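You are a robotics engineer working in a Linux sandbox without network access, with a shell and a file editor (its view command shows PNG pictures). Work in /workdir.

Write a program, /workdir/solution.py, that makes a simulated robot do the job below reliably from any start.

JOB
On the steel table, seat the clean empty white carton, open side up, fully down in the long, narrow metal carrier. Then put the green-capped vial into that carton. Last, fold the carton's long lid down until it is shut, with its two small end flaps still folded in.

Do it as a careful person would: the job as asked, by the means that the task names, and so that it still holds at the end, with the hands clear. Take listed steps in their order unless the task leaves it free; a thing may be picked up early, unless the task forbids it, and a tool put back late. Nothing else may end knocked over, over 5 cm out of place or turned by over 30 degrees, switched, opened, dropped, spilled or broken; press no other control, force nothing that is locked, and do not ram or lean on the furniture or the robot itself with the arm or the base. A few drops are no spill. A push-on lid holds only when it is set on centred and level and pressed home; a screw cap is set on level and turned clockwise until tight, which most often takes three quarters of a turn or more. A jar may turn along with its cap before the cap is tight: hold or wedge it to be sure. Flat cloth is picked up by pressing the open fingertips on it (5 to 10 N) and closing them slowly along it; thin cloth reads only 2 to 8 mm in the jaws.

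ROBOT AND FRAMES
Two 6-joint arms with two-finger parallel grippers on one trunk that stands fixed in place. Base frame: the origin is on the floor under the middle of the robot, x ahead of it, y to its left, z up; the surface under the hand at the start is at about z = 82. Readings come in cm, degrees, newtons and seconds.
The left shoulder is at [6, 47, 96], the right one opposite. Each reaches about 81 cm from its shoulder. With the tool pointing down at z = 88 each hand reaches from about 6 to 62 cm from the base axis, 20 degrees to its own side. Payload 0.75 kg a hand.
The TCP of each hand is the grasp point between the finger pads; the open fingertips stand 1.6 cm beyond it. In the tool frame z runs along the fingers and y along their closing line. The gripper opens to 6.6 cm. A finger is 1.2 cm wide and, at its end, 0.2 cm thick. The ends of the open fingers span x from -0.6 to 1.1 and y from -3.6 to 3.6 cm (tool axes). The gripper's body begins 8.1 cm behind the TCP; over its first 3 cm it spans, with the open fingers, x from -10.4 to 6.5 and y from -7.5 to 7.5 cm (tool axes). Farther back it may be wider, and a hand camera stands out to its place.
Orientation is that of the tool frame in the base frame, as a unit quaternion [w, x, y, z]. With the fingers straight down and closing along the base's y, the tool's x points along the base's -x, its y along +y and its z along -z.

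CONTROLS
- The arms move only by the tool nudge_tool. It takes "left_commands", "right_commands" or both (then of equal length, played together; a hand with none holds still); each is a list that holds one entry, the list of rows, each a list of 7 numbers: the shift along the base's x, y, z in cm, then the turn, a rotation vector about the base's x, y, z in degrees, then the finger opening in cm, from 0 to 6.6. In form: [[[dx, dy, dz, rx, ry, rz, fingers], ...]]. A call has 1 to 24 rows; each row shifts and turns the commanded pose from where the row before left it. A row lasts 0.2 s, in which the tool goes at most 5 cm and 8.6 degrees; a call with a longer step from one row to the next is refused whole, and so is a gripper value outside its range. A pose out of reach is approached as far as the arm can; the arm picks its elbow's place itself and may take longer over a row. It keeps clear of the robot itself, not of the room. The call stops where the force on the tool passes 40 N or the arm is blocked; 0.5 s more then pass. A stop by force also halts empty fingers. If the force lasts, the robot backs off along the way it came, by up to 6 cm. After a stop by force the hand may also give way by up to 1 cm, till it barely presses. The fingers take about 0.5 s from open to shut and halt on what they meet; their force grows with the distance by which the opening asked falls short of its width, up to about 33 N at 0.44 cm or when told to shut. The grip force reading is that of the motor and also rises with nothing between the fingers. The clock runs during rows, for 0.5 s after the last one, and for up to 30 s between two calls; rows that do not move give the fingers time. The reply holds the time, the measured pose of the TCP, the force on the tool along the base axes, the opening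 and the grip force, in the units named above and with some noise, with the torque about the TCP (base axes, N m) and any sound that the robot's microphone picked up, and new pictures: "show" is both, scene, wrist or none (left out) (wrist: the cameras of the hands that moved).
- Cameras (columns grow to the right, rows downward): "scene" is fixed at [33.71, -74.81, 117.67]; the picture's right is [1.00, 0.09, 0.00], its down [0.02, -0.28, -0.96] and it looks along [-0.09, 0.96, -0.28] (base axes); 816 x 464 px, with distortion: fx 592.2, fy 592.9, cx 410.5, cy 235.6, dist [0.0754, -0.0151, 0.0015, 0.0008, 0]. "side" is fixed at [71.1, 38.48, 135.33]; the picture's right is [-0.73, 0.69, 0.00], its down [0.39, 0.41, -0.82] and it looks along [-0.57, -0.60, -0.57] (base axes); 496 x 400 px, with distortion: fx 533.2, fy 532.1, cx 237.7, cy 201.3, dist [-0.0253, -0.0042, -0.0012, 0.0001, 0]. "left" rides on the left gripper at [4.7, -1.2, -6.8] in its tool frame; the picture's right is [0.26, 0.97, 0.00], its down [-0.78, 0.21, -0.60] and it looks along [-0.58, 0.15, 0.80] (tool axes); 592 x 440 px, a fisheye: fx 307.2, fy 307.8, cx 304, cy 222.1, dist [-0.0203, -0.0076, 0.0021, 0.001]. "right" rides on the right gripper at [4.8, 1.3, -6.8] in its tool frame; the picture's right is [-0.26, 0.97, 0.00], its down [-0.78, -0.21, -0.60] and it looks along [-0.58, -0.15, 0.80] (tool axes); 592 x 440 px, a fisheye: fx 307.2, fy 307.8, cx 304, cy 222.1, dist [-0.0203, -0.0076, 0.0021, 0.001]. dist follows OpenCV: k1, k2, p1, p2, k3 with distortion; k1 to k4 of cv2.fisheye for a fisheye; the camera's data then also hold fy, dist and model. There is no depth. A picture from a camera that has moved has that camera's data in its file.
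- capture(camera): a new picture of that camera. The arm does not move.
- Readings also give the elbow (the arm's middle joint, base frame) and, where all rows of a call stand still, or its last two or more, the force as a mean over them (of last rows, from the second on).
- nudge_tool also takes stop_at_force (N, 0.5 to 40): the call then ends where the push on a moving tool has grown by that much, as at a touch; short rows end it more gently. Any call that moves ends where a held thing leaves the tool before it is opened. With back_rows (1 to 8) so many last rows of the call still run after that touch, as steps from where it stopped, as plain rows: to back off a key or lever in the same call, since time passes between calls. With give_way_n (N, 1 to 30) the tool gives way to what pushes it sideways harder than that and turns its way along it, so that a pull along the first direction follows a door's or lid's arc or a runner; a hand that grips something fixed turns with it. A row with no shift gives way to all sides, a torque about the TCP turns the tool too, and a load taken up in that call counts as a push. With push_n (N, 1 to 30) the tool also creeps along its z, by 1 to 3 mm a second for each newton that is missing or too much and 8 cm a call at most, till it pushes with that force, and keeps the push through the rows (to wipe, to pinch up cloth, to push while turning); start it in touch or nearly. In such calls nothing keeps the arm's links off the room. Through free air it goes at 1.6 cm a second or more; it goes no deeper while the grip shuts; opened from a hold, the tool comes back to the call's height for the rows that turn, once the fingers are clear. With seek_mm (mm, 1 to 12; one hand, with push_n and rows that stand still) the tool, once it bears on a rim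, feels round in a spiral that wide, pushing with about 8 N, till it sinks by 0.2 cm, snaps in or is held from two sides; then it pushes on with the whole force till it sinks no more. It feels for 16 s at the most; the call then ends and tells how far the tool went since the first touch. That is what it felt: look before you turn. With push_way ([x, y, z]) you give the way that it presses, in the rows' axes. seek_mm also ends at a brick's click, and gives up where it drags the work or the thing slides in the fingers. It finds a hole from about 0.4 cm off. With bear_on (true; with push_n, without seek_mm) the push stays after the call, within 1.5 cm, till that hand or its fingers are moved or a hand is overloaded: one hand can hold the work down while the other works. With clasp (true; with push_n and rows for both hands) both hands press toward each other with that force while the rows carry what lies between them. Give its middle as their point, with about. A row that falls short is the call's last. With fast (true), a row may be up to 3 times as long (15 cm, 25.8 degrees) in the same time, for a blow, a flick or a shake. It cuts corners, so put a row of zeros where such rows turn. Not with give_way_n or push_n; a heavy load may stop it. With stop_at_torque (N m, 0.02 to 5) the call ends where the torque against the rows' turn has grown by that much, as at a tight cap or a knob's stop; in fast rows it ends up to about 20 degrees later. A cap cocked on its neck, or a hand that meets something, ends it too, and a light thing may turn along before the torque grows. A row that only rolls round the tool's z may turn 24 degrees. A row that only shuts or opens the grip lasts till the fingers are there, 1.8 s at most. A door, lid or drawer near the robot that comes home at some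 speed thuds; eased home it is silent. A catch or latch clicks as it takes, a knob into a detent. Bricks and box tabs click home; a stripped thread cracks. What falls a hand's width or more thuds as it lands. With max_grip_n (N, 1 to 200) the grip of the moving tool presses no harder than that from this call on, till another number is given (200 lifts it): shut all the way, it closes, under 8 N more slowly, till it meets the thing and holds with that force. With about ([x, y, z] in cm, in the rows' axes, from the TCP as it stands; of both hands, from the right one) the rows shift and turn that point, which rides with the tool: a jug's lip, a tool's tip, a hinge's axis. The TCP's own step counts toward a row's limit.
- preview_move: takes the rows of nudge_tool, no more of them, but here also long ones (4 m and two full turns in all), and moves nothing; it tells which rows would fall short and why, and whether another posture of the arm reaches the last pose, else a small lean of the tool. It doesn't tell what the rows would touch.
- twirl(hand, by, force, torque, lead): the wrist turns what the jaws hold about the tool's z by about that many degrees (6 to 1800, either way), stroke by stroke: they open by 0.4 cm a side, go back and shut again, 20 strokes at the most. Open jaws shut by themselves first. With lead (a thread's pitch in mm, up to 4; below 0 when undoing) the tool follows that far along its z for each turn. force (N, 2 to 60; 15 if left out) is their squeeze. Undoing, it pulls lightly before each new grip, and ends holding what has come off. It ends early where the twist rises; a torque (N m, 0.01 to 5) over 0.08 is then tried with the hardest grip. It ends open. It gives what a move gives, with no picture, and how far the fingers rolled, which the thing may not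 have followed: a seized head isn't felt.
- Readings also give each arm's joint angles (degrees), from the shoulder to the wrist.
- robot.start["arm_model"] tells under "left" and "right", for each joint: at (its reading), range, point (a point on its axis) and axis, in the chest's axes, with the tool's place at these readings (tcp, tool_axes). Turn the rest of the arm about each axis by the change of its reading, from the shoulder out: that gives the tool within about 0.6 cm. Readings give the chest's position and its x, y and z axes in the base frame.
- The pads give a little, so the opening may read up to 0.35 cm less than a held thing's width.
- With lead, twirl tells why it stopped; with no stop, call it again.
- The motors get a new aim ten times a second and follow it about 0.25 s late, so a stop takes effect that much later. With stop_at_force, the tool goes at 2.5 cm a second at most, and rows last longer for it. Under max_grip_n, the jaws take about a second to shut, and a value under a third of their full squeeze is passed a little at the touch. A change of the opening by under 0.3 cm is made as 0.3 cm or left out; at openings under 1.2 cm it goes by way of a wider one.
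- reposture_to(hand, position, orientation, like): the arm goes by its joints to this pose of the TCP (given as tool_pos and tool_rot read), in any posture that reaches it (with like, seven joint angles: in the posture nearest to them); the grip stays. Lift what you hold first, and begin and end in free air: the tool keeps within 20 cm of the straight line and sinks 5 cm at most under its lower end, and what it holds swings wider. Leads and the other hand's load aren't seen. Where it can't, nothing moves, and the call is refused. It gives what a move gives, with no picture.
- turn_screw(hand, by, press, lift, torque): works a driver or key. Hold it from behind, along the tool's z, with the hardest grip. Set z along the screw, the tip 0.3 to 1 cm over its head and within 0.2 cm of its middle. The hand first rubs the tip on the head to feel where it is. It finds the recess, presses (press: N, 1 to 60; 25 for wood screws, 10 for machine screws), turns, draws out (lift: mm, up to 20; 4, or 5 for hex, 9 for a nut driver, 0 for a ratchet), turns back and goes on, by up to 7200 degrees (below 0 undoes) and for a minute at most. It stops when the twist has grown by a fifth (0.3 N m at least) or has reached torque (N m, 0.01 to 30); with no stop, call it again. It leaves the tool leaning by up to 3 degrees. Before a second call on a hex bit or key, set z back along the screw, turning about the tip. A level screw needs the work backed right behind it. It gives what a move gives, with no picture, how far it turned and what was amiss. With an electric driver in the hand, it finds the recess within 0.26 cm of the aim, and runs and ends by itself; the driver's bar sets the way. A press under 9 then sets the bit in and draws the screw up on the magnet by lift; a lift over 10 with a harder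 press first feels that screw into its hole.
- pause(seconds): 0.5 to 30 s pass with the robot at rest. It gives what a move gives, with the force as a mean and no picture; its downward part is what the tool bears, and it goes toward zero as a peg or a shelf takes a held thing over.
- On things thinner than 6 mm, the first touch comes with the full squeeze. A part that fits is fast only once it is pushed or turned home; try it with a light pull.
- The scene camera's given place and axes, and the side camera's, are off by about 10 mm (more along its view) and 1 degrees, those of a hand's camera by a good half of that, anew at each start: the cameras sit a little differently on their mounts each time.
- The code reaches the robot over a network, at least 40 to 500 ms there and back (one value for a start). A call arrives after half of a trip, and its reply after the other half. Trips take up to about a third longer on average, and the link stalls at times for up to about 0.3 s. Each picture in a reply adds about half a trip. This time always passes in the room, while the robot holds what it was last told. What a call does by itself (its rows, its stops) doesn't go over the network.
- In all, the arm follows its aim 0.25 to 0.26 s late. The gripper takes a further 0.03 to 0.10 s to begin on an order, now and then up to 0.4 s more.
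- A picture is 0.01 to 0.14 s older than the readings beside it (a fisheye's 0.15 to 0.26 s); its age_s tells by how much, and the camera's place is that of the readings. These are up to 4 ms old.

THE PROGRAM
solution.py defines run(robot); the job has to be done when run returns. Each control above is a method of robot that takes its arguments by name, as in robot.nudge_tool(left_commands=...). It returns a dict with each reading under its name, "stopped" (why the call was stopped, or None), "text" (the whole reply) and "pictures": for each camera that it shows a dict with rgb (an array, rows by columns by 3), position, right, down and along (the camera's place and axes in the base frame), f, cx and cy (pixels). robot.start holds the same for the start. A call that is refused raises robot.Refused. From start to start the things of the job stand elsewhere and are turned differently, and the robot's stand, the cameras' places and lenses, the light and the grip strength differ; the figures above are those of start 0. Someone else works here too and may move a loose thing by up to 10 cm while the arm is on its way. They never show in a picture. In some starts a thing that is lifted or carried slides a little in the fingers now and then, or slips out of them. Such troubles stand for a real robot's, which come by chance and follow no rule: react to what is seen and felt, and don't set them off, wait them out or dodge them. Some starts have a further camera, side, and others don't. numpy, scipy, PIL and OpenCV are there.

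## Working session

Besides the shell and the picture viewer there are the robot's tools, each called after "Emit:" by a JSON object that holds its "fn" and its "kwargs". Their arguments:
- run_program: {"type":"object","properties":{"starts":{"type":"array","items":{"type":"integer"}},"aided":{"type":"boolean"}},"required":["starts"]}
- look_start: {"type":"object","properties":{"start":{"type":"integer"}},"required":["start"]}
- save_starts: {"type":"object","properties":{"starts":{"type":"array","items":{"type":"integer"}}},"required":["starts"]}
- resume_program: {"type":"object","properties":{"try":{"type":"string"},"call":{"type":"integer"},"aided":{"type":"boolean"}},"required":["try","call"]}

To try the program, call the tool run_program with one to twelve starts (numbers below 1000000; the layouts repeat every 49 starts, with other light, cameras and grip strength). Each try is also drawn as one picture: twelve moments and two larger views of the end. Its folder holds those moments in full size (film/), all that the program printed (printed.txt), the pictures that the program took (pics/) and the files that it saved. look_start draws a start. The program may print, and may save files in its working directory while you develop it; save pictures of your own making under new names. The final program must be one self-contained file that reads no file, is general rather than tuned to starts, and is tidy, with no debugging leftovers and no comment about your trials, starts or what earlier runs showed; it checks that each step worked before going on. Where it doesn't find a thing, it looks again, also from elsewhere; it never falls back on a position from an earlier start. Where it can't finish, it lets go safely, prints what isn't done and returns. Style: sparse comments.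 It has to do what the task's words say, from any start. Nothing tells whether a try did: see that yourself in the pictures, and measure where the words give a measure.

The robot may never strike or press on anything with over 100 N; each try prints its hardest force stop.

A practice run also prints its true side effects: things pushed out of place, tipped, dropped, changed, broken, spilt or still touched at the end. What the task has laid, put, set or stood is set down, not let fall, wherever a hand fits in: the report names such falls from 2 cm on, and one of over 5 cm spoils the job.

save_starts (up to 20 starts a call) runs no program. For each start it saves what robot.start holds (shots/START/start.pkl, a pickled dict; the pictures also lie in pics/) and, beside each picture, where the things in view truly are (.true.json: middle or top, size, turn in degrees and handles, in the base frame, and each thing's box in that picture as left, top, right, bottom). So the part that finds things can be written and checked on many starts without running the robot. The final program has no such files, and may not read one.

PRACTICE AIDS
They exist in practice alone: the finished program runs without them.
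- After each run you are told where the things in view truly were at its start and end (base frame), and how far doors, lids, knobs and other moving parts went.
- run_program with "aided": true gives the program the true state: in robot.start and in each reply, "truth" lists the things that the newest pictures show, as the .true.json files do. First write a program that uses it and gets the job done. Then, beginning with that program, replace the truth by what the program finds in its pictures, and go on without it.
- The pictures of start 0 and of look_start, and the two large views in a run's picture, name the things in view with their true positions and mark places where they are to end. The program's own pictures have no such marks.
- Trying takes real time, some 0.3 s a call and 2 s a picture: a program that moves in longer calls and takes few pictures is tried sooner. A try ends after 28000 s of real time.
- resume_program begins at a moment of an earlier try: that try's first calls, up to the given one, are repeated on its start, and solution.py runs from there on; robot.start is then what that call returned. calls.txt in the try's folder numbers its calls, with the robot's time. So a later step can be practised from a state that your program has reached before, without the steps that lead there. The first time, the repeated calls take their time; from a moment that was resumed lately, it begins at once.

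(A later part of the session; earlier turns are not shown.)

```bash
cd /workdir && cat dev/p3_vis.py dev/p4_hand.py
```

```text
from p2_arm import *


# ---------------------------------------------------------------- shapes

HALF_WIDTH, HALF_LENGTH, RIM = 1.86, 5.9, 4.02
HINGE = np.array([1.77, 0.0, 4.08])
LID_WIDTH, LID_OPEN = 3.86, 130
MOUTH = 3.0
PLATE, WALL_TOP = 0.37, 3.47
CAP_HEIGHT, CAP_SPAN, VIAL_RADIUS = 3.6, 1.55, 0.8


class Shape:
    """Straight edges to match in pictures, and the rectangles that may hide them."""

    def __init__(self, edges, faces=(), spacing=0.3):
        self.edges, self.faces = np.array(edges, float), np.array(faces, float).reshape(-1, 3, 3)
        points, directions, owner = [], [], []
        for i, (a, b) in enumerate(self.edges):
            n = max(2, round(norm(b - a) / spacing))
            points += [a + (b - a) * (k + 0.5) / n for k in range(n)]
            directions += [unit(b - a)] * n
            owner += [i] * n
        self.points, self.directions, self.owner = np.array(points), np.array(directions), np.array(owner)
        k = np.arange(len(points))
        self.near = (self.owner[:, None] == self.owner) * np.exp(-0.5 * ((k[:, None] - k) / 1.5) ** 2)
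        self.normals = np.cross(self.faces[:, 1], self.faces[:, 2])

    @cached_property
    def coarse(self):
        return Shape(self.edges, self.faces, 0.8)

    def joined(self, other, T):
        faces = np.concatenate([apply(T, other.faces[:, :1]), other.faces[:, 1:] @ T[:3, :3].T], 1)
        return Shape(np.concatenate([self.edges, apply(T, other.edges)]), np.concatenate([self.faces, faces]))

    def hides(self, eye, points):
        corner, u, v = self.faces.transpose(1, 0, 2)
        n, ray = self.normals, points - eye
        t = ((corner - eye) * n).sum(1) / (ray @ n.T + 1e-12)
        a = (((eye - corner) * u).sum(1) + t * (ray @ u.T)) / (u * u).sum(1)
        b = (((eye - corner) * v).sum(1) + t * (ray @ v.T)) / (v * v).sum(1)
        off = np.abs(points @ n.T - (corner * n).sum(1)) / norm(n, axis=1)
        return ((t > 0) & (t < 1) & (off > 0.03) & (np.abs(a - 0.5) < 0.5) & (np.abs(b - 0.5) < 0.5)).any(1)


def block(x, y0, y1, z0, z1, foot=True):
    corners = [(-x, y0), (x, y0), (x, y1), (-x, y1)]
    edges, faces = [], [[(-x, y0, z1), (2 * x, 0, 0), (0, y1 - y0, 0)]]
    for a, b in zip(corners, corners[1:] + corners[:1]):
        edges.append([(*a, z1), (*b, z1)])
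        if z1 - z0 > 0.6:
            edges.append([(*a, z0), (*a, z1)])
        if foot:
            edges.append([(*a, z0), (*b, z0)])
        faces.append([(*a, z0), (b[0] - a[0], b[1] - a[1], 0), (0, 0, z1 - z0)])
    return edges, faces


def lid_way(angle):
    return np.array([-np.cos(np.radians(angle)), 0, np.sin(np.radians(angle))])


@cache
def carton_shape(lid=LID_OPEN):
    """The carton: y along it, the lid's hinge on the +x side, the origin under its middle."""
    edges, faces = block(HALF_WIDTH, -HALF_LENGTH, HALF_LENGTH, 0, RIM)
    faces[0][0] = (-HALF_WIDTH, -HALF_LENGTH, RIM - 0.1)
    along, out = np.array([0, HALF_LENGTH, 0]), lid_way(lid) * LID_WIDTH
    a, b = HINGE - along, HINGE + along
    edges[3] = [a - [0.03, 0, 0], b - [0.03, 0, 0]]
    edges += [[a + out, b + out], [a, a + out], [b, b + out]]
    faces.append([a, 2 * along, out])
    for s in (-1, 1):
        edges += [[(-0.6, s * MOUTH, RIM), (1.6, s * MOUTH, RIM)], [(-1.76, s * 5.3, RIM), (-1.32, s * 3.6, RIM)]]
    return Shape(edges, faces)


def carrier_shape():
    """The carrier: a plate with two end walls and a block behind each."""
    parts = [block(2.33, -10.14, 10.14, 0, PLATE, foot=False),
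             block(2.3, -6.5, -6.15, PLATE, WALL_TOP), block(2.3, 6.15, 6.48, PLATE, WALL_TOP),
             block(2.06, -9.7, -6.5, PLATE, 2.08), block(2.06, 6.48, 9.7, PLATE, 1.1)]
    return Shape([e for edges, _ in parts for e in edges], [f for _, faces in parts for f in faces])


def finger_points(outline, gap, side):
    return np.array([(x, side * (gap / 2 + out), z) for x, out, z in outline])


FINGER_EDGES = [[(1.2, 1.135, -0.6), (0.8, 0.285, 1.4)], [(0.65, 0, 1.6), (-0.1, 0, 1.59)],
                [(-0.27, 0.02, 1.4), (-1.43, 0.33, -1.8)]]


# ---------------------------------------------------------------- pictures

class View:
    def __init__(self, picture, T=None):
        self.rgb = picture["rgb"]
        self.h, self.w = self.rgb.shape[:2]
        self.T = camera_pose(picture) if T is None else T
        self.f = np.array([picture["f"], picture.get("fy", picture["f"])])
        self.centre = np.array([picture["cx"], picture["cy"]])
        self.k = np.r_[picture.get("dist", []), np.zeros(5)]
        self.fisheye = picture.get("model") == "fisheye"
        smooth = cv2.GaussianBlur(self.rgb.astype(np.float32), (0, 0), 0.7)
        grey = smooth.mean(2)
        self.features = np.dstack([grey, (smooth[..., 0] - smooth[..., 2]) * 0.5, (smooth[..., 1] - grey) * 0.7])
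        self.free = np.pad(np.ones((self.h - 2, self.w - 2), np.uint8), 1)
        if self.fisheye:
            v, u = np.mgrid[:self.h, :self.w]
            self.free[np.hypot(u - self.centre[0], v - self.centre[1]) > self.f[0]] = 0
        self.maps = None
        self.block([])

    def block(self, clumps):
        """Leaves out what lies behind these clumps of points, given in the camera's frame."""
        for clump in clumps:
            cv2.fillConvexPoly(self.free, cv2.convexHull(self.pixels(clump).round().astype(np.int32)), 0)
        self.room = cv2.distanceTransform(self.free, cv2.DIST_L2, 3)

    def pixels(self, P):
        x, y, z, k = P[..., 0], P[..., 1], P[..., 2], self.k
        if self.fisheye:
            r = np.hypot(x, y) + 1e-9
            t = np.arctan2(r, z)
            u = t * t
            g = t * (1 + u * (k[0] + u * (k[1] + u * (k[2] + u * k[3])))) / r
            return np.stack([x * g, y * g], -1) * self.f + self.centre
        z = np.maximum(z, 1e-3)
        x, y = np.clip(x / z, -1.2, 1.2), np.clip(y / z, -1.2, 1.2)
        u = x * x + y * y
        g = 1 + u * (k[0] + u * (k[1] + u * k[4]))
        return np.stack([x * g + 2 * k[2] * x * y + k[3] * (u + 2 * x * x),
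                         y * g + k[2] * (u + 2 * y * y) + 2 * k[3] * x * y], -1) * self.f + self.centre

    def rays(self, uv):
        d = (np.asarray(uv, float) - self.centre) / self.f
        r = norm(d, axis=-1, keepdims=True) + 1e-9
        t, k = r, self.k
        for _ in range(8):
            u = t * t
            t = r / (1 + u * (k[0] + u * (k[1] + u * (k[2] + u * k[3]) * self.fisheye)))
        t = t if self.fisheye else np.arctan(t)
        return np.concatenate([d * np.sin(t) / r, np.cos(t)], -1) @ self.T[:3, :3].T

    def where(self, points):
        return self.pixels(apply(inv(self.T), points))

    def shows(self, points, margin=3):
        return sample(self.room, self.where(np.reshape(points, (-1, 3)))) > margin

    def project(self, shape, T):
        C = inv(self.T) @ T
        P = apply(C, shape.points)
        uv = self.pixels(P)
        tangent = (self.pixels(P + 0.02 * shape.directions @ C[:3, :3].T) - uv) / 0.02
        scale = norm(tangent, axis=1) + 1e-9
        return P, uv, tangent[:, ::-1] * [1, -1] / scale[:, None], scale

    def unhidden(self, shape, T, others=()):
        hidden = [other.hides(apply(inv(U), self.T[:3, 3]), apply(inv(U) @ T, shape.points))
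                  for other, U in [(shape, T), *others]]
        return ~np.any(hidden, 0)

    def visible(self, shape, T, uv, others=()):
        return (sample(self.room, uv) > 3) & self.unhidden(shape, T, others)

    def edge_maps(self):
        if self.maps is None:
            y, x = np.mgrid[-8:9, -8:9]
            inside, maps = self.room > 4, []
            for a in np.arange(12) * np.pi / 12:
                n, t = x * np.cos(a) + y * np.sin(a), y * np.cos(a) - x * np.sin(a)
                kernel = n * np.exp(-n * n / 2 - t * t / 24)
                g = cv2.filter2D(self.features, -1, (kernel / (kernel * n).sum()).astype(np.float32))
                maps.append(np.einsum("ijk,ijk->ij", g, g) * inside)
            maps = np.array(maps)
            maps *= maps >= 0.5 * maps.max(0)
            maps = np.array([cv2.GaussianBlur(cv2.dilate(m / (m + 4), np.ones((3, 3))), (0, 0), 1.2) for m in maps])
            self.maps = (maps - cv2.GaussianBlur(maps.mean(0), (0, 0), 8)) * inside
        return self.maps


def sample(image, uv):
    uv = np.asarray(uv, np.float32)
    found = cv2.remap(image, uv.reshape(-1, uv.shape[-2], 2), None, cv2.INTER_LINEAR)
    return found.reshape(uv.shape[:-1] + image.shape[2:])


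def edge_candidates(view, shape, T, reach, others):
    """For each point of the shape: the picture's edges across it, and how a twist of the shape moves it."""
    P, uv, n, scale = view.project(shape, T)
    seen = view.visible(shape, T, uv, others)
    offsets = np.arange(-reach - 1, reach + 1.01, 0.5)
    across = uv[:, None] + offsets[:, None] * n[:, None]
    profile = sample(view.features, across)
    slope = (profile[:, 4:] - profile[:, :-4]) / 2 * (sample(view.room, across[:, 2:-2]) > 2.5)[..., None]
    near = shape.near[seen] * seen
    near = (near / near.sum(1, keepdims=True)).astype(np.float32)
    g = norm((near @ slope.reshape(len(slope), -1)).reshape(-1, *slope.shape[1:]), axis=2)
    before, middle, after = g[:, :-2], g[:, 1:-1], g[:, 2:]
    peak = (middle >= before) & (middle > after)
    place = offsets[3:-3] + peak * 0.25 * (before - after) / np.minimum(before - 2 * middle + after, -1e-6)
    moves = np.stack([((view.pixels(P + 0.01 * e) - uv) * n).sum(1) / 0.01 for e in (inv(view.T) @ T)[:3, :3].T], 1)
    jacobian = np.c_[np.radians(np.cross(shape.points, moves)), moves]
    return place, peak * middle ** 2 / (middle ** 2 + 6), jacobian[seen], np.minimum(1, scale[seen] * 0.06)


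def fit(pairs, start, turn_sd, shift_sd, reaches=(6, 4, 3, 2), others=()):
    """Fits one pose to (view, shape) pairs; the deviations are about and along the base's axes.
    Returns the share of the edges that the pictures bear out, and the pose."""
    axes = np.kron(np.eye(2), start[:3, :3])
    prior = axes.T @ np.diag(np.r_[turn_sd, shift_sd] ** -2.0) @ axes
    T = start
    for reach in reaches:
        found = [edge_candidates(view, shape, T, reach, others) for view, shape in pairs]
        place, strength, A, worth = map(np.concatenate, zip(*found))
        if len(A) < 12:
            return 0.0, T
        back = np.r_[rotvec(T[:3, :3].T @ start[:3, :3]), T[:3, :3].T @ (start[:3, 3] - T[:3, 3])]
        x = np.zeros(6)
        for blur in np.geomspace(reach * 0.5, max(reach * 0.2, 0.7), 6):
            w = strength * np.exp(-0.5 * ((place - (A @ x)[:, None]) / blur) ** 2)
            total = w.sum(1)
            weight = worth * total / (total + 0.15) / (4 * blur ** 2)
            wanted = (w * place).sum(1) / (total + 1e-9)
            x = np.linalg.solve(A.T @ (A * weight[:, None]) + prior, A.T @ (weight * wanted) + prior @ back)
        T = T @ pose(rot(x[:3]), x[3:])
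    hits = (strength * np.exp(-0.5 * (place - (A @ x)[:, None]) ** 2)).max(1)
    return float(hits @ worth / (worth.sum() + 5)), T


def slide(view, shape, T, half, turns, others=()):
    """Slides the shape about on its level round T. Returns a (score, pose) for each turn, the best first."""
    maps = view.edge_maps()
    step = norm(T[:3, 3] - view.T[:3, 3]) / view.f[0] * 3.5
    n = int(np.ceil(half / step))
    grid = (np.mgrid[-n:n + 1, -n:n + 1].reshape(2, -1) * step).astype(np.float32)
    found = []
    for turn in turns:
        U = pose(rz(turn) @ T[:3, :3], T[:3, 3])
        P, uv, normal, scale = view.project(shape, U)
        seen = view.unhidden(shape, U, others)
        if seen.sum() < 10:
            continue
        P, uv, normal = P[seen], uv[seen].astype(np.float32) + 0.5, normal[seen]
        worth = np.minimum(1, scale[seen] * step / 3.5).astype(np.float32)
        moves = np.stack([view.pixels(P + e) - view.pixels(P - e) for e in view.T[:2, :3]], -1).astype(np.float32) / 2
        u = np.clip(uv[:, :1] + moves[:, 0] @ grid, 0, view.w - 1).astype(np.int32)
        v = np.clip(uv[:, 1:] + moves[:, 1] @ grid, 0, view.h - 1).astype(np.int32)
        bins = np.round(np.arctan2(normal[:, 1], normal[:, 0]) / np.pi * 12).astype(np.int32) % 12
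        scores = worth @ maps.ravel()[(bins[:, None] * view.h + v) * view.w + u]
        best = scores.argmax()
        U[:2, 3] += grid[:, best]
        found.append((float(scores[best] / (worth.sum() + 0.1 * len(shape.points))), U))
    return sorted(found, key=first, reverse=True)


def rate(view, shape, poses):
    """How well the picture's edges bear out each of these like poses."""
    maps, T = view.edge_maps(), poses[len(poses) // 2]
    _, _, normal, scale = view.project(shape, T)
    seen = view.unhidden(shape, T)
    C = inv(view.T) @ poses
    uv = view.pixels(shape.points[seen] @ C[:, :3, :3].transpose(0, 2, 1) + C[:, None, :3, 3]) + 0.5
    u, v = np.clip(uv, 0, [view.w - 1, view.h - 1]).astype(np.int32).transpose(2, 0, 1)
    bins = np.round(np.arctan2(normal[seen, 1], normal[seen, 0]) / np.pi * 12).astype(np.int32) % 12
    return maps[bins, v, u] @ np.minimum(1, scale[seen] * 0.06)


def distinct(found, count):
    kept = []
    for score, T in sorted(found, key=first, reverse=True):
        if len(kept) < count and all(far > 2.5 or turn > 20 for far, turn in (apart(T, U) for _, U in kept)):
            kept.append((score, T))
    return kept


def match(view, shape, guess, half, turns, others=(), tilt_sd=3.0, height_sd=1.0):
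    """The best (score, pose) of the shape near the guess."""
    starts = slide(view, shape.coarse, guess, half, turns, others)[:2]
    fits = [fit([(view, shape)], T, [tilt_sd, tilt_sd, 5], [1, 1, height_sd], others=others) for _, T in starts]
    return max(fits, key=first, default=(0.0, guess))


def recognise(view, shape, guesses, others=()):
    """The best (score, pose) of the shape near the guesses, from a camera that may nod by some degrees."""
    best, eye = (0.0, guesses[0]), pose(p=view.T[:3, 3])
    axis = unit(cross(guesses[0][:3, 3] - eye[:3, 3], UP))
    for angle in (0, -3, 3, -6, 6):
        if best[0] < 0.75:
            nod = eye @ pose(rot(axis * angle)) @ inv(eye)
            best = max(best, *(match(view, shape, nod @ T, 3.0, range(-9, 10, 3), others) for T in guesses), key=first)
    return max(best, match(view, shape, best[1], 1.0, (0,), others), key=first)


def scan(view, shape, tiles, half, count=4):
    """Looks for the shape at any turn round each of the tiles' poses."""
    found = []
    for T in tiles:
        corners = apply(pose(p=T[:3, 3]), [(0, 0, 2), (4, 4, 2), (-4, 4, 2), (4, -4, 2), (-4, -4, 2)])
        if view.shows(corners).sum() >= 2:
            found += distinct(slide(view, shape.coarse, T, half, range(0, 360, 6))[:8], 2)
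    found = [match(view, shape, T, 1.5, (-3, 0, 3), tilt_sd=2.0) for _, T in distinct(found, 2 * count)]
    return distinct(found, count)


def find_mount(mount, shots):
    """The hand camera's true place on the hand, from the fingers in (picture, opening) shots."""
    grid = np.mgrid[-1.3:1.31:0.1, -1.3:1.31:0.1, -2.7:2.71:0.18].reshape(3, -1).T
    pairs, scores = [], -0.002 * ((grid / [0.33, 0.33, 0.75]) ** 2).sum(1)
    for picture, gap in shots:
        view = View(picture, np.eye(4))
        edges = [apply(inv(mount), finger_points(edge, gap, s)[::-s]) for s in (1, -1) for edge in FINGER_EDGES]
        pairs.append((view, Shape(edges, spacing=0.1)))
        rough = Shape(edges, spacing=0.4)
        outward = view.project(rough, np.eye(4))[2]
        uv = view.pixels(rough.points + grid[:, None])
        light = np.log(view.features[..., 0] + 10)
        contrast = sample(light, uv + 3 * outward) - sample(light, uv - 3 * outward)
        scores = scores + np.clip(contrast, -0.3, 0.9).mean(1) / len(shots)
    _, T = fit(pairs, pose(p=grid[scores.argmax()]), [0.05] * 3, [1] * 3, (4, 3))
    score, T = fit(pairs, pose(p=T[:3, 3]), [0.4] * 3, [1] * 3, (3, 2, 2))
    return mount @ inv(T), score
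from p3_vis import *


# ---------------------------------------------------------------- colours

Cap = namedtuple("Cap", "point ray wide")


def green_caps(view):
    """The green blobs of a picture: where a cap of the known size would look so, its ray and the way in which it is widest."""
    excess = view.features[..., 2]
    green = excess / 0.7 / (view.features[..., 0] + 19) * view.free
    count, labels, stats, _ = cv2.connectedComponentsWithStats((green > 0.14).astype(np.uint8))
    caps = []
    for i in range(1, count):
        if not 15 < stats[i, 4] < 12000:
            continue
        blob = labels == i
        around = cv2.dilate(blob.astype(np.uint8), np.ones((5, 5))) > 0
        v, u = np.nonzero(around & (excess > 0.45 * np.median(excess[blob])))
        rays = view.rays(np.c_[u, v])
        ray = unit(rays.mean(0))
        across = unit(cross(ray, view.T[:3, 1]))
        axes = np.array([across, cross(ray, across)])
        flat = (rays / (rays @ ray)[:, None]) @ axes.T
        spread, ways = np.linalg.eigh(np.cov(flat.T))
        low, high = (flat @ ways).min(0), (flat @ ways).max(0)
        if spread[0] > 0.06 * spread[1]:
            ray = unit(ray + ways @ (low + high) / 2 @ axes)
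            width = (high - low).max() + 0.9 / view.f[0]
            caps.append(Cap(view.T[:3, 3] + ray * CAP_SPAN / width, ray, ways[:, 1] @ axes))
    return caps


def body_way(view, cap):
    """The way from a lying vial's cap to its foot: square to the cap, on the side that shows more detail."""
    grey = np.log(view.features[..., 0] + 10)
    detail = np.hypot(*np.gradient(grey)).clip(0, 0.05)
    way = unit(cross(cap.wide, UP))
    body = np.array([a * way + b * cross(way, UP) for a in np.linspace(0.8, 3.2, 13) for b in np.linspace(-0.8, 0.8, 9)])
    return way * max((1, -1), key=lambda s: share(view, detail, cap.point + s * body))


def holds_vial(view, carton):
    """Whether a green cap is seen through the carton's mouth."""
    for cap in green_caps(view):
        point, ray = apply(inv(carton), cap.point), cap.ray @ carton[:3, :3]
        x, y, _ = point + ray * (RIM - point[2]) / ray[2]
        log("inside", at=np.r_[x, y, point[2]])
        if abs(x) < HALF_WIDTH and abs(y) < MOUTH + 0.2 and -4 < point[2] < RIM + 1.2:
            return True
    return False


def share(view, mask, points):
    seen = view.shows(points)
    return sample(mask.astype(np.float32), view.where(points))[seen].mean() if seen.any() else 0.0


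def patch(T, x, y, z):
    return apply(T, [(a, b, z) for a in np.linspace(-x, x, 7) for b in np.linspace(*y, 15)])


def is_filled(view, carton):
    blue = -view.features[..., 1] * 2 / (view.features[..., 0] + 19) > 0.45
    return share(view, blue, patch(carton, 1.6, (-5.5, 5.5), 3.9)) > 0.04


# ---------------------------------------------------------------- hands

TIP_MIDDLE = np.array([0.28, 0, TIP])
# Cuts through a finger in the tool's frame: z, x from, x to, and how far its two faces lie out from the opening.
FINGER_CUTS = np.array([(-8, -2.4, 2.2, 0.5, 4.2), (-4.5, -2.4, 2.2, 0.5, 3.6), (-3.2, -1.9, 2.0, 0.3, 2.9),
                        (-1.7, -1.4, 1.4, 0.1, 1.6), (-0.6, -1.0, 1.2, 0, 1.14), (TIP, -0.2, 0.76, 0, 0.2)])
BODY = [(x, y * w, z) for x, w, z in [(6.7, 3.2, -6.5), (5, 3.2, -6.2), (3.3, 3.2, -7), (-10.4, 3, -8.1), (-6, 3, -8.1),
                                      (0, 7.5, -8.1), (0, 5.5, -6.3)] for y in (-1, 0, 1)]
CLEAR = 9.0


def finger_corners(gap, z):
    low, high, inner, outer = (np.interp(z, FINGER_CUTS[:, 0], column) for column in FINGER_CUTS.T[1:])
    return np.array([[np.c_[x, s * (gap / 2 + y), z] for x in (low, high) for y in (inner, outer)] for s in (-1, 1)])


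def finger_clumps(gap):
    corners = finger_corners(gap, np.linspace(-7, TIP, 16))
    return [finger[:, i:i + 2].reshape(-1, 3) for finger in corners for i in range(15)]


@cache
def tool_points(gap):
    """Points on the fingers and the gripper's body."""
    return np.concatenate([finger_corners(gap, np.linspace(-4.5, TIP, 32)).reshape(-1, 3), BODY])


def pointing(heading, tilt):
    """The tool pointing down and tilted toward the heading, with its camera behind."""
    return rz(heading) @ ry(-tilt) @ DOWN


def tip_at(R, point):
    return pose(R, point - R @ TIP_MIDDLE)


def vantage(R, points, margin, height=CLEAR):
    """The pose from which the hand camera has all the points before it."""
    P, height = points @ R, height + 5 * norm(R[:2, 2]) ** 2
    foot = R @ [P[:, 0].max() + margin - 4.7, (P[:, 1].min() + P[:, 1].max()) / 2, P[:, 2].mean()]
    return pose(R, foot + R[:, 2] * ((TABLE + height - foot[2]) / R[2, 2] - TIP))


class Hand(Arm):
    def __init__(self, robot, side):
        super().__init__(robot, side)
        self.home = pose(DOWN, [28, np.sign(self.chain.shoulder[1]) * 38, TABLE + 25])
        self.parked = False
        self.mount, self.mount_score = find_mount(self.nominal, [(robot.start["pictures"][side], self.gap)])

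    def view(self, picture):
        view = View(picture, self.T @ self.mount)
        view.block([apply(inv(self.mount), clump) for clump in finger_clumps(self.gap)])
        return view

    def picture(self):
        self.send([], 1)
        picture = self.robot.capture(camera=self.side)["pictures"][self.side]
        self.reading = camera_pose(picture) @ inv(self.nominal)
        return picture

    def look(self):
        return self.view(self.picture())

    def level(self, view, T, height):
        """Corrects the readings and the view so that the thing at T stands upright at its height."""
        before = self.T
        self.skew = levelling(T) @ self.skew
        self.offset = self.offset + UP * (height - (self.T @ inv(before) @ T)[2, 3])
        view.T = self.T @ self.mount
        return self.T @ inv(before) @ T

    def strain(self, *goals):
        """How awkward the worst of these poses is: a straight elbow makes the arm stop and stray."""
        worst = 0
        for goal in goals:
            q = self.solve(goal)
            if q is None or q[2] < 36 or q[4] < 20 or abs(q[5]) > 163 or abs(q[3]) > 100:
                return np.inf
            worst = max(worst, (max(0, 60 - q[2]) / 8) ** 2 + (q[5] / 150) ** 4)
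        return worst

    def heading(self, point):
        x, y = point[:2] - self.chain.shoulder[:2]
        return np.degrees(np.arctan2(y, x))

    def perch(self, T):
        """A pose over T and all that stands on the table."""
        inward = rz(self.heading(T[:3, 3])) @ [-1, 0, 0]
        over = raised(T, max(0, TABLE + 15 - T[2, 3]))
        return min((shifted(over, inward * d) for d in (0, 2, 4, 6)), key=lambda U: max(2, self.strain(U)))

    def travel(self, goal):
        self.parked = False
        far, turn = apart(self.T, goal)
        if far < 12 and turn < 25 and self.T[2, 3] > TABLE + CLEAR + 1 and not self.adrift:
            return self.move(goal, step=1.5)
        self.withdraw()
        self.glide(self.perch(self.T), step=2)
        for _ in range(3):
            if self.adrift:
                self.sync()
            if self.swing(self.perch(goal)):
                return self.move(goal, step=1.5)
        raise Trouble("the arm is blocked")

    def move(self, *goals, step=1.0):
        if not self.glide(*goals, step=step):
            raise Trouble("the arm was stopped: %s" % self.reply["stopped"])

    def withdraw(self):
        """Straight up out of whatever the fingers are in."""
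        for height in (6, 8, CLEAR + TIP):
            goal = raised(self.T, TABLE + height - self.T[2, 3])
            if goal[2, 3] > self.T[2, 3] + 0.5 and self.solve(goal, 1) is not None:
                self.glide(goal)

    def park(self):
        if not self.parked:
            self.travel(self.home)
            self.parked = True

    def level_path(self, start, goal):
        """Poses from start to goal that keep a held thing upright, turning the way that the wrist allows."""
        turn = yaw_of(goal[:3, :3] @ start[:3, :3].T)
        ends = apply(start, self.chain.wrist), apply(goal, self.chain.wrist)
        for way in (turn, turn - 360 * np.sign(turn)):
            rest = rotvec((rz(way) @ start[:3, :3]).T @ goal[:3, :3])
            path = []
            for t in np.linspace(0, 1, 2 + int(max(abs(way) / 10, norm(ends[1] - ends[0]) / 3))):
                R = rz(way * t) @ start[:3, :3] @ rot(rest * t)
                path.append(pose(R, ends[0] + t * (ends[1] - ends[0]) - R @ self.chain.wrist))
            joints = [self.solve(T, 2) for T in path]
            if all(q is not None for q in joints) and np.abs(np.diff(joints, axis=0)).max() < 45:
                return path
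        raise Trouble("there is no level way there")
```

```bash
cd /workdir && cat dev/p5_plan.py dev/p6_scene.py
```

```text
from p4_hand import *


# ---------------------------------------------------------------- room to move

# Boxes in a thing's own frame: x from, x to, y from, y to, top.
LID_BOXES = [(1.77 + 0.64 * r, 4.3, -5.9, 5.9, 4.2 + 0.77 * r) for r in np.linspace(0, LID_WIDTH, 14)]
CARTON_BOXES = np.array([(-1.9, -1.8, -5.9, 5.9, RIM), (-1.9, 1.9, -5.9, -MOUTH, RIM), (-1.9, 1.9, MOUTH, 5.9, RIM)] + LID_BOXES)
CARRIER_BOXES = np.array([(-2.4, 2.4, -10.2, 10.2, PLATE), (-2.4, 2.4, -6.5, -6.2, WALL_TOP),
                          (-2.4, 2.4, 6.2, 6.5, WALL_TOP), (-2.1, 2.1, -9.8, -6.5, 2.3), (-2.1, 2.1, 6.5, 9.8, 2.3)])
FILLED_BOXES = np.array([(-1.9, 1.9, -5.9, 5.9, 4.2), (-1.8, 1.8, -7.1, -5.8, 6.9), (-1.8, 1.8, 5.8, 7.1, 6.9)] + LID_BOXES)
VIAL_BOXES = np.array([(-0.8, 0.8, -0.8, 0.8, 3.8)])
CARTON_POINTS = np.array([(x, y, z) for x, z in [(-1.9, 0), (0, 0), (1.9, 0), (3, 5.3), (4.3, 6.9)]
                          for y in np.linspace(-5.9, 5.9, 9)])
VIAL_POINTS = np.array([(x, y, 0) for x in (-0.8, 0.8) for y in (-0.8, 0.8)])


def lack(points, obstacles, margin):
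    """How far the points must rise to be clear of the (pose, boxes) obstacles."""
    worst = TABLE - points[:, 2].min()
    for T, boxes in obstacles:
        x, y, z = apply(inv(T), points).T[:, :, None]
        over = (x > boxes[:, 0] - margin) & (x < boxes[:, 1] + margin) & (y > boxes[:, 2] - margin) & (y < boxes[:, 3] + margin)
        if over.any():
            worst = max(worst, (boxes[:, 4] - z)[over].max())
    return worst


# ---------------------------------------------------------------- grips and routes

PINCH, VIAL_OPEN, VIAL_FREE = 2.2, 3.6, 2.2
CARRY = 6.0
RELAY = 6.0
SEATED, CENTRED = 1.0, 0.5

Grip = namedtuple("Grip", "cost T")
Leg = namedtuple("Leg", "cost hand grip source target")


def carton_grips():
    """Pinches on the wall opposite the lid, the hand leaning along the carton, as near the camera's end as the flap allows."""
    grips = []
    for side, tilt in product((1, -1), range(-20, 46, 5)):
        c, s = np.cos(np.radians(tilt)), np.sin(np.radians(tilt))
        back = min(1.6, 2.5 - 0.9 / c - 1.8 * s)
        T = tip_at(pointing(90 * side, tilt), [-HALF_WIDTH, -side * back, RIM - 1.8 * c])
        grips.append(Grip(((tilt - 5) / 18) ** 2, T))
    return grips


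def vial_grips(lying):
    height, beyond = (VIAL_RADIUS + 0.1, 0.5) if lying else (3.0, 0.9)
    turns = [(tilt, pointing(0, tilt)) for tilt in (range(-20, 36, 5) if lying else range(0, 46, 5))]
    return [Grip((tilt / 22) ** 2, tip_at(R, height * UP + beyond * R[:, 2])) for tilt, R in turns]


def vial_places(carton, lying):
    if lying:
        return [(0, carton @ pose(rz(turn), 2.3 * UP)) for turn in (90, -90)]
    return [(0.3 * abs(y) + abs(x), carton @ pose(rz(turn), [x, y, 0.35]))
            for x, y in [(0, 0), (0.4, 0), (0, 1.5), (0, -1.5)] for turn in range(0, 360, 15)]


def best_place(hand, grip, places, gap, obstacles, margin=0.8, drop=0.0):
    """The (cost, pose) of the easiest of the (cost, pose) places with this grip; a thing may be let go from up to drop higher."""
    best = np.inf, None
    for cost, T in places:
        G = T @ grip.T
        if cost < best[0]:
            cost += hand.strain(G, raised(G, CARRY))
        if cost < best[0]:
            short = max(0, lack(apply(G, tool_points(gap)), obstacles, margin))
            cost += 4 * short + 8 * max(0, short - drop)
            best = min(best, (cost, raised(T, min(short, drop))), key=first)
    return best


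def best_leg(hands, grips, take, put):
    legs = [Leg(np.inf, None, None, None, None)]
    for hand, grip in product(hands, grips):
        bound = min(leg.cost for leg in legs) - grip.cost
        first, source = take(hand, grip) if bound > 0 else (np.inf, None)
        if first < bound:
            second, target = put(hand, grip)
            legs.append(Leg(grip.cost + first + second, hand, grip.T, source, target))
    return min(legs, key=lambda leg: leg.cost)


def route(hands, grips, take, put, stops):
    """The first leg of the easiest way, direct or by a stop on the table; take, put and the stops rate a hand and grip."""
    grips = sorted(grips, key=lambda grip: grip.cost)
    best = best_leg(hands, grips, take, put)
    cost, direct = best.cost, True
    if cost > RELAY:
        take, put = remembered(take), remembered(put)
        for stop in stops():
            second = best_leg(hands, grips[::2], put, stop).cost + RELAY
            first = best_leg(hands, grips[::2], take, stop) if second < cost else None
            if first and first.cost + second < cost:
                best, cost, direct = first, first.cost + second, False
    if cost == np.inf:
        raise Trouble("it is out of reach")
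    return best._replace(cost=cost), direct


def remembered(rate):
    known = {}

    def recall(hand, grip):
        key = hand.side, id(grip)
        if key not in known:
            known[key] = rate(hand, grip)
        return known[key]
    return recall


def lid_push(R, along, angle, off=0.0):
    """The pose in the carton's frame at which the shut fingers touch the back of the lid.
    They slide toward the hinge as it shuts, so that they bear down on the carton and don't shove it."""
    way, out = lid_way(angle), lid_way(angle + 90)
    radius = np.interp(angle, (30, 105), (2.0, 3.1))
    points = (tool_points(0.0)[:-len(BODY)] - TIP_MIDDLE) @ R.T
    depth = (-points @ out)[points @ way < LID_WIDTH - radius].max()
    return tip_at(R, HINGE + [0, along, 0] + radius * way + (depth + off) * out)


def plan_fold(hands, carton, obstacles):
    """The easiest (cost, hand, turn in the carton's frame, place along the lid) for folding the lid."""
    best = np.inf, None, None, None
    for tilt, side, along, hand in product(range(0, 46, 5), (1, -1), (0, 1, 2, 3), hands):
        R, along = pointing(90 * side, tilt), -side * along
        astride = [carton @ tip_at(R, [x, along, z]) for x, z in [(1.8, 8.5), (1.8, 4.7), (0.9, 3), (0, 3)]]
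        cost = (tilt / 25) ** 2 + abs(along) / 3
        if cost < best[0]:
            cost += hand.strain(*astride, carton @ tip_at(R, [3.8, along, 8.5]))
        if cost < best[0]:
            cost += 8 * max(0, lack(np.concatenate([apply(T, tool_points(OPEN)) for T in astride[:3]]), obstacles, 0.5))
            best = min(best, (cost, hand, R, along), key=first)
    return best
from p5_plan import *


# ---------------------------------------------------------------- finding things

CARTON, CARRIER = carton_shape(LID_OPEN), carrier_shape()
TILES = [on_table(x, y) for x in range(23, 64, 10) for y in range(-25, 26, 10)]


def grounded(view, T):
    """The pose turned about the camera till it stands on the table."""
    eye = view.T[:3, 3]
    ray = T[:3, 3] - eye
    return on_table(*(eye[:2] + unit(ray[:2]) * np.sqrt(max(1, ray @ ray - (eye[2] - TABLE) ** 2))), yaw_of(T))


def alike(A, B):
    return norm(A[:2, 3] - B[:2, 3]) < 4.5 and abs(wrap(yaw_of(A) - yaw_of(B), 180)) < 15


def round_about(T):
    return [on_table(T[0, 3] + x, T[1, 3] + y) for x in (-9, 0, 9) for y in (-9, 0, 9)]


def held_pose(view, shape, carton):
    """The (score, pose) of the carton in a pinch, in which it can slide and pitch only in the plane of its wall."""
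    view.T = inv(carton) @ view.T

    def refine(T):
        return fit([(view, shape)], T, [4, 0.7, 0.7], [0.06, 0.4, 0.4], (10, 7, 4, 3))
    score, T = refine(np.eye(4))
    if score < 0.7:
        pivot = pose(p=3 * UP)
        turns = [pivot @ pose(rx(a)) @ inv(pivot) for a in np.arange(-20, 21, 2)]
        poses = np.array([shifted(U, [0, y, z]) for U in turns
                          for y in np.arange(-1.5, 1.51, 0.1) for z in np.arange(-1.2, 1.21, 0.12)])
        best = [refine(poses[i]) for i in np.argsort(-rate(view, shape.coarse, poses))[:30:6]]
        score, T = max((score + 0.05, T), *best, key=first)
    view.T = carton @ view.T
    return score, carton @ T


def find_lid(view, carton, lid, others):
    """The (score, pose, lid angle) that suits the picture best; the known angle stands unless another is clearly better."""
    fits = {a: fit([(view, carton_shape(a))], carton, [1] * 3, [0.2] * 3, (4, 3, 2), others) for a in range(0, 166, 5)}
    log("lids", scores=np.array([s for s, _ in fits.values()]))
    lid = max(fits, key=lambda a: fits[a][0] + 0.03 * (a == lid))
    return *fits[lid], lid


def find_seated(view, carrier, seat, lid):
    """The (carrier's pose, carton's pose in it, lid angle) if the carton stands flat on the carrier's plate."""
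    shape = carton_shape(lid)
    _, K = recognise(view, CARRIER.joined(shape, seat), [carrier])
    _, K = match(view, CARRIER, K, 0.5, (0,), [(shape, K @ seat)], 0.5, 0.1)
    _, C = match(view, shape, K @ seat, 1.5, (-3, 0, 3), [(CARRIER, K)], 0.5, 0.1)
    _, C, lid = find_lid(view, C, lid, [(CARRIER, K)])
    shape, seat = carton_shape(lid), flattened(inv(K) @ C, PLATE)
    _, K = fit([(view, CARRIER.joined(shape, seat))], K, [2] * 3, [0.5] * 3, (3, 2))
    under, K1 = fit([(view, CARRIER)], K, [0.5] * 3, [0.2, 0.2, 0.1], (3, 2), [(shape, K @ seat)])
    over, C = fit([(view, shape)], K @ seat, [3] * 3, [1] * 3, (4, 3, 2), [(CARRIER, K)])
    far, turn = apart(C, K @ seat)
    log("seated", view=view, T=K, seat=seat, rel=np.r_[seat[:2, 3], wrap(yaw_of(seat), 180)], s=np.r_[under, over, far, turn], lid=lid)
    if under > 0.5 and over > 0.52 and far < 0.8 and turn < 5 and abs(seat[1, 3]) < 0.8:
        return K, seat, lid


class Scene:
    """What is known of the things on the table, and the looks that tell it."""

    def __init__(self, robot):
        self.robot = robot
        self.hands = [Hand(robot, side) for side in ("left", "right")]
        self.carton = self.carrier = self.vial = None
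        self.lid, self.lying, self.filled = LID_OPEN, False, []
        pictures = robot.start["pictures"]
        self.fixed = [name for name in ("scene", "side") if name in pictures]
        self.first_views = [View(pictures[name]) for name in self.fixed] + [h.view(pictures[h.side]) for h in self.hands]

    def get_ready(self):
        for hand in self.hands:
            hand.park()
            if hand.mount_score < 0.85:
                shots = [(self.robot.start["pictures"][hand.side], self.robot.start[hand.side + "_opening"])]
                hand.mount, hand.mount_score = find_mount(hand.nominal, shots + [(hand.picture(), hand.gap)])
        for name in ("carrier", "carton"):
            setattr(self, name, next(iter(self.sightings(self.first_views, self.shape(name), TILES)), None))
        self.vial = next(iter(self.caps(self.first_views)), None)

    def shape(self, name):
        return CARRIER if name == "carrier" else carton_shape(self.lid)

    def beside(self, name):
        other = "carton" if name == "carrier" else "carrier"
        return [] if getattr(self, other) is None else [(self.shape(other), getattr(self, other))]

    def use(self, hand):
        for other in self.hands:
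            if other is not hand:
                other.park()
        return hand

    def fixed_views(self):
        return [View(self.robot.capture(camera=name)["pictures"][name]) for name in self.fixed]

    def overviews(self):
        """Sets of pictures of the table, each from somewhere else."""
        self.use(None)
        yield self.fixed_views()
        for x, y in [(28, 12), (28, -12), (40, 16), (40, -12), (16, 2)]:
            hand = self.use(self.hands[int(y < 0)])
            hand.travel(pose(pointing(hand.heading(np.array([x, y])) / 3, 10), [x, y, TABLE + 22]))
            yield [hand.look()]

    def look_at(self, points, along=None, margin=2.5):
        """Takes a picture of the points with the hand that gets there best."""
        best = np.inf, None, None
        for hand, tilt in product(self.hands, (0, 10, 20, 30, 45)):
            for heading in hand.heading(points.mean(0)) + np.arange(-90, 91, 15):
                G = vantage(pointing(heading, tilt), points, margin, 12)
                askew = 0 if along is None else np.sin(np.radians(heading - along)) ** 2
                cost = hand.strain(G) + (tilt / 20) ** 2 + 2 * askew + 0.7 * hand.parked
                best = min(best, (cost, hand, G), key=first)
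        _, hand, G = best
        if hand is None:
            return None, None
        self.use(hand).travel(G)
        return hand, hand.look()

    def sightings(self, views, shape, tiles):
        found = []
        for view in views:
            for score, T in scan(view, shape, tiles, 5.5):
                if shape is not CARRIER and score > 0.55 and is_filled(view, T):
                    self.note_filled(grounded(view, T))
                elif score > 0.5:
                    found.append((score, grounded(view, T)))
        found = [(score, T) for score, T in found if not any(alike(T, F) for F in self.filled)]
        pooled = [(sum((s - 0.45) ** 2 for s, U in found if alike(T, U)) + score / 100, T) for score, T in found]
        kept = []
        for _, T in sorted(pooled, key=first, reverse=True):
            if not any(alike(T, U) for U in kept):
                kept.append(T)
        return kept

    def note_filled(self, T, close=False):
        if close:
            self.filled = [F for F in self.filled if not alike(F, T)]
        if not any(alike(F, T) for F in self.filled):
            self.filled.append(T)

    def check_filled(self, view):
        for F in self.filled:
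            if view.shows(apply(F, CARTON.points)).mean() > 0.7:
                score, T = match(view, CARTON, F, 3.5, range(-9, 10, 3), tilt_sd=1.5, height_sd=0.4)
                if score > 0.55 and is_filled(view, T):
                    self.note_filled(flattened(T), close=True)

    def in_carrier(self):
        """Whether the carton is in or on the carrier, seated or not."""
        if self.carton is None or self.carrier is None:
            return False
        x, y, _ = np.abs(apply(inv(self.carrier) @ self.carton, CARTON_POINTS[:27])).T
        return bool(((x < 1.8) & (y < 9.5)).any())

    def seat_error(self):
        """How far the carton is off the carrier's middle line; infinite unless it is flat down between the walls."""
        if not self.in_carrier():
            return np.inf
        T = inv(self.carrier) @ self.carton
        x, y, z = T[:3, 3]
        flat = abs(y) < 0.8 and abs(z - PLATE) < 0.5 and tilt_of(T) < 5
        return abs(x) + 0.05 * abs(wrap(yaw_of(T), 180)) if flat else np.inf

    def find(self, view, name, guesses):
        """The pose of the carton or the carrier if it is near one of the guesses."""
        shape, others, lid = self.shape(name), self.beside(name), self.lid
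        score, T = recognise(view, shape, guesses, others)
        if name == "carton":
            score, T, lid = find_lid(view, T, lid, others)
        log("recognise", view=view, shape=shape, T=T, score=score, guess=guesses[0], lid=lid)
        if score < (0.58 if name == "carton" else 0.55) or view.shows(apply(T, shape.points)).mean() < 0.55:
            return None
        if name == "carton" and is_filled(view, T):
            return self.note_filled(grounded(view, T), close=True)
        self.lid = lid
        return T

    def study(self, hand, view, name):
        """Finds the thing anew in a view of all of it, and trues the hand's readings on what stands flat on the table."""
        if not self.in_carrier():
            T = self.find(view, name, [getattr(self, name)])
            if T is not None:
                setattr(self, name, hand.level(view, T, TABLE))
                self.check_filled(view)
            return T is not None
        seat = inv(self.carrier) @ self.carton
        seated = find_seated(view, self.carrier, flattened(seat, PLATE), self.lid)
        T, seat, self.lid = seated or (self.find(view, "carrier", [self.carrier]), seat, self.lid)
        if T is None:
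            return False
        self.carrier = hand.level(view, T, TABLE)
        self.carton = self.carrier @ seat
        self.check_filled(view)
        if seated or name == "carrier":
            return True
        perched = [flattened(self.carton) @ pose(rx(a), [0, 0, PLATE + abs(a) / 10]) for a in (-16, -8, 0, 8, 16)]
        T = self.find(view, "carton", [self.carton] + perched)
        if T is not None:
            self.carton = T
        return T is not None

    def outline(self, name):
        """The points that a view of the thing has to hold."""
        names = ("carrier", "carton") if self.in_carrier() else (name,)
        return np.concatenate([apply(getattr(self, n), self.shape(n).points) for n in names])

    def locate(self, name):
        """Looks closely at the likeliest places of the carton or the carrier till one bears out."""
        last = getattr(self, name)
        elsewhere = (T for views in self.overviews() for T in self.sightings(views, self.shape(name), TILES)[:2])
        for guess in chain([] if last is None else [last], elsewhere):
            for _ in range(2):
                setattr(self, name, guess)
                hand, view = self.look_at(self.outline(name), yaw_of(guess) + 90)
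                if hand is None:
                    break
                if self.study(hand, view, name):
                    return
                guess = next(iter(self.sightings([view], self.shape(name), round_about(guess))), None)
                if guess is None:
                    break
        setattr(self, name, None)
        raise Trouble("the %s isn't found" % name)

    def sight(self, hand, R, name):
        """Looks at a thing with the hand turned as it will be for the work, which cancels the arm's errors."""
        hand.opening = OPEN
        self.use(hand).travel(vantage(R, self.outline(name), 1.0))
        view = hand.look()
        if not self.study(hand, view, name):
            raise Trouble("the %s is no longer where it was" % name)
        return view

    def refine(self, view, name, half=0.9, least=0.45):
        """Takes the thing's pose from a close view of a part of it."""
        score, T = match(view, self.shape(name), getattr(self, name), half, (-2, 0, 2), self.beside(name), 0.7, 0.25)
        log("refine", view=view, shape=self.shape(name), T=T, score=score, guess=getattr(self, name))
        if score < least:
            raise Trouble("the %s is no longer where it was" % name)
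        setattr(self, name, T)

    def caps(self, views):
        found = []
        for view in views:
            eye = view.T[:3, 3]
            for cap, height in product(green_caps(view), (CAP_HEIGHT, VIAL_RADIUS)):
                far = (TABLE + height - eye[2]) / cap.ray[2]
                odd = abs(np.log(norm(cap.point - eye) / abs(far)))
                x, y, _ = eye + far * cap.ray
                if far > 0 and odd < 0.35 and 12 < x < 70 and abs(y) < 42:
                    found.append((-odd - 0.1 * (height < 1) - far / 500, on_table(x, y)))
        return [T for _, T in distinct(found, 3)]

    def see_vial(self, hand, view, within):
        """Takes the vial's pose from the nearest cap. A lying vial's frame has x along it."""
        def off(cap):
            return norm(cap.point[:2] - self.vial[:2, 3])
        cap = min((cap for cap in green_caps(view) if -1.5 < cap.point[2] - TABLE < 6.5), key=off, default=None)
        log("vial", view=view, cap=cap and cap.point)
        if cap is None or off(cap) > within:
            return False
        middle, yaw = cap.point, yaw_of(self.vial)
        self.lying = middle[2] < TABLE + 2.2
        if self.lying:
            way = body_way(view, cap)
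            middle, yaw = middle + 1.65 * way, yaw + wrap(angle_about(UP, self.vial[:3, 0], way), 180)
            log("lying", middle=middle, yaw=yaw)
        self.vial = on_table(*middle[:2], yaw)
        if within < 5:
            hand.offset = hand.offset + UP * (TABLE + (VIAL_RADIUS if self.lying else CAP_HEIGHT) - cap.point[2])
        return True

    def locate_vial(self):
        last = self.vial
        elsewhere = (T for views in self.overviews() for T in self.caps(views))
        for guess in chain([] if last is None else [last], elsewhere):
            self.vial = guess
            hand, view = self.look_at(apply(guess, VIAL_POINTS), margin=4)
            if hand and self.see_vial(hand, view, 14):
                return view
        self.vial = last
        raise Trouble("the vial isn't found")

    def obstacles(self, *names):
        boxes = {"carton": CARTON_BOXES, "carrier": CARRIER_BOXES, "vial": VIAL_BOXES}
        known = [(getattr(self, name), boxes[name]) for name in names]
        return [(F, FILLED_BOXES) for F in self.filled] + [(T, b) for T, b in known if T is not None]

    def free_spots(self, points, yaws, obstacles):
        """Places on the table among the known things."""
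        near = min(T[0, 3] for T in (self.carton, self.carrier, self.vial) if T is not None)
        for x, y, yaw in product(np.arange(near, near + 17, 3), range(-9, 16, 3), yaws):
            T = on_table(x, y, yaw)
            P = apply(T, points)
            if P[:, 0].min() > near - 2.5 and lack(P, obstacles, 2.0) <= 0:
                yield T
```

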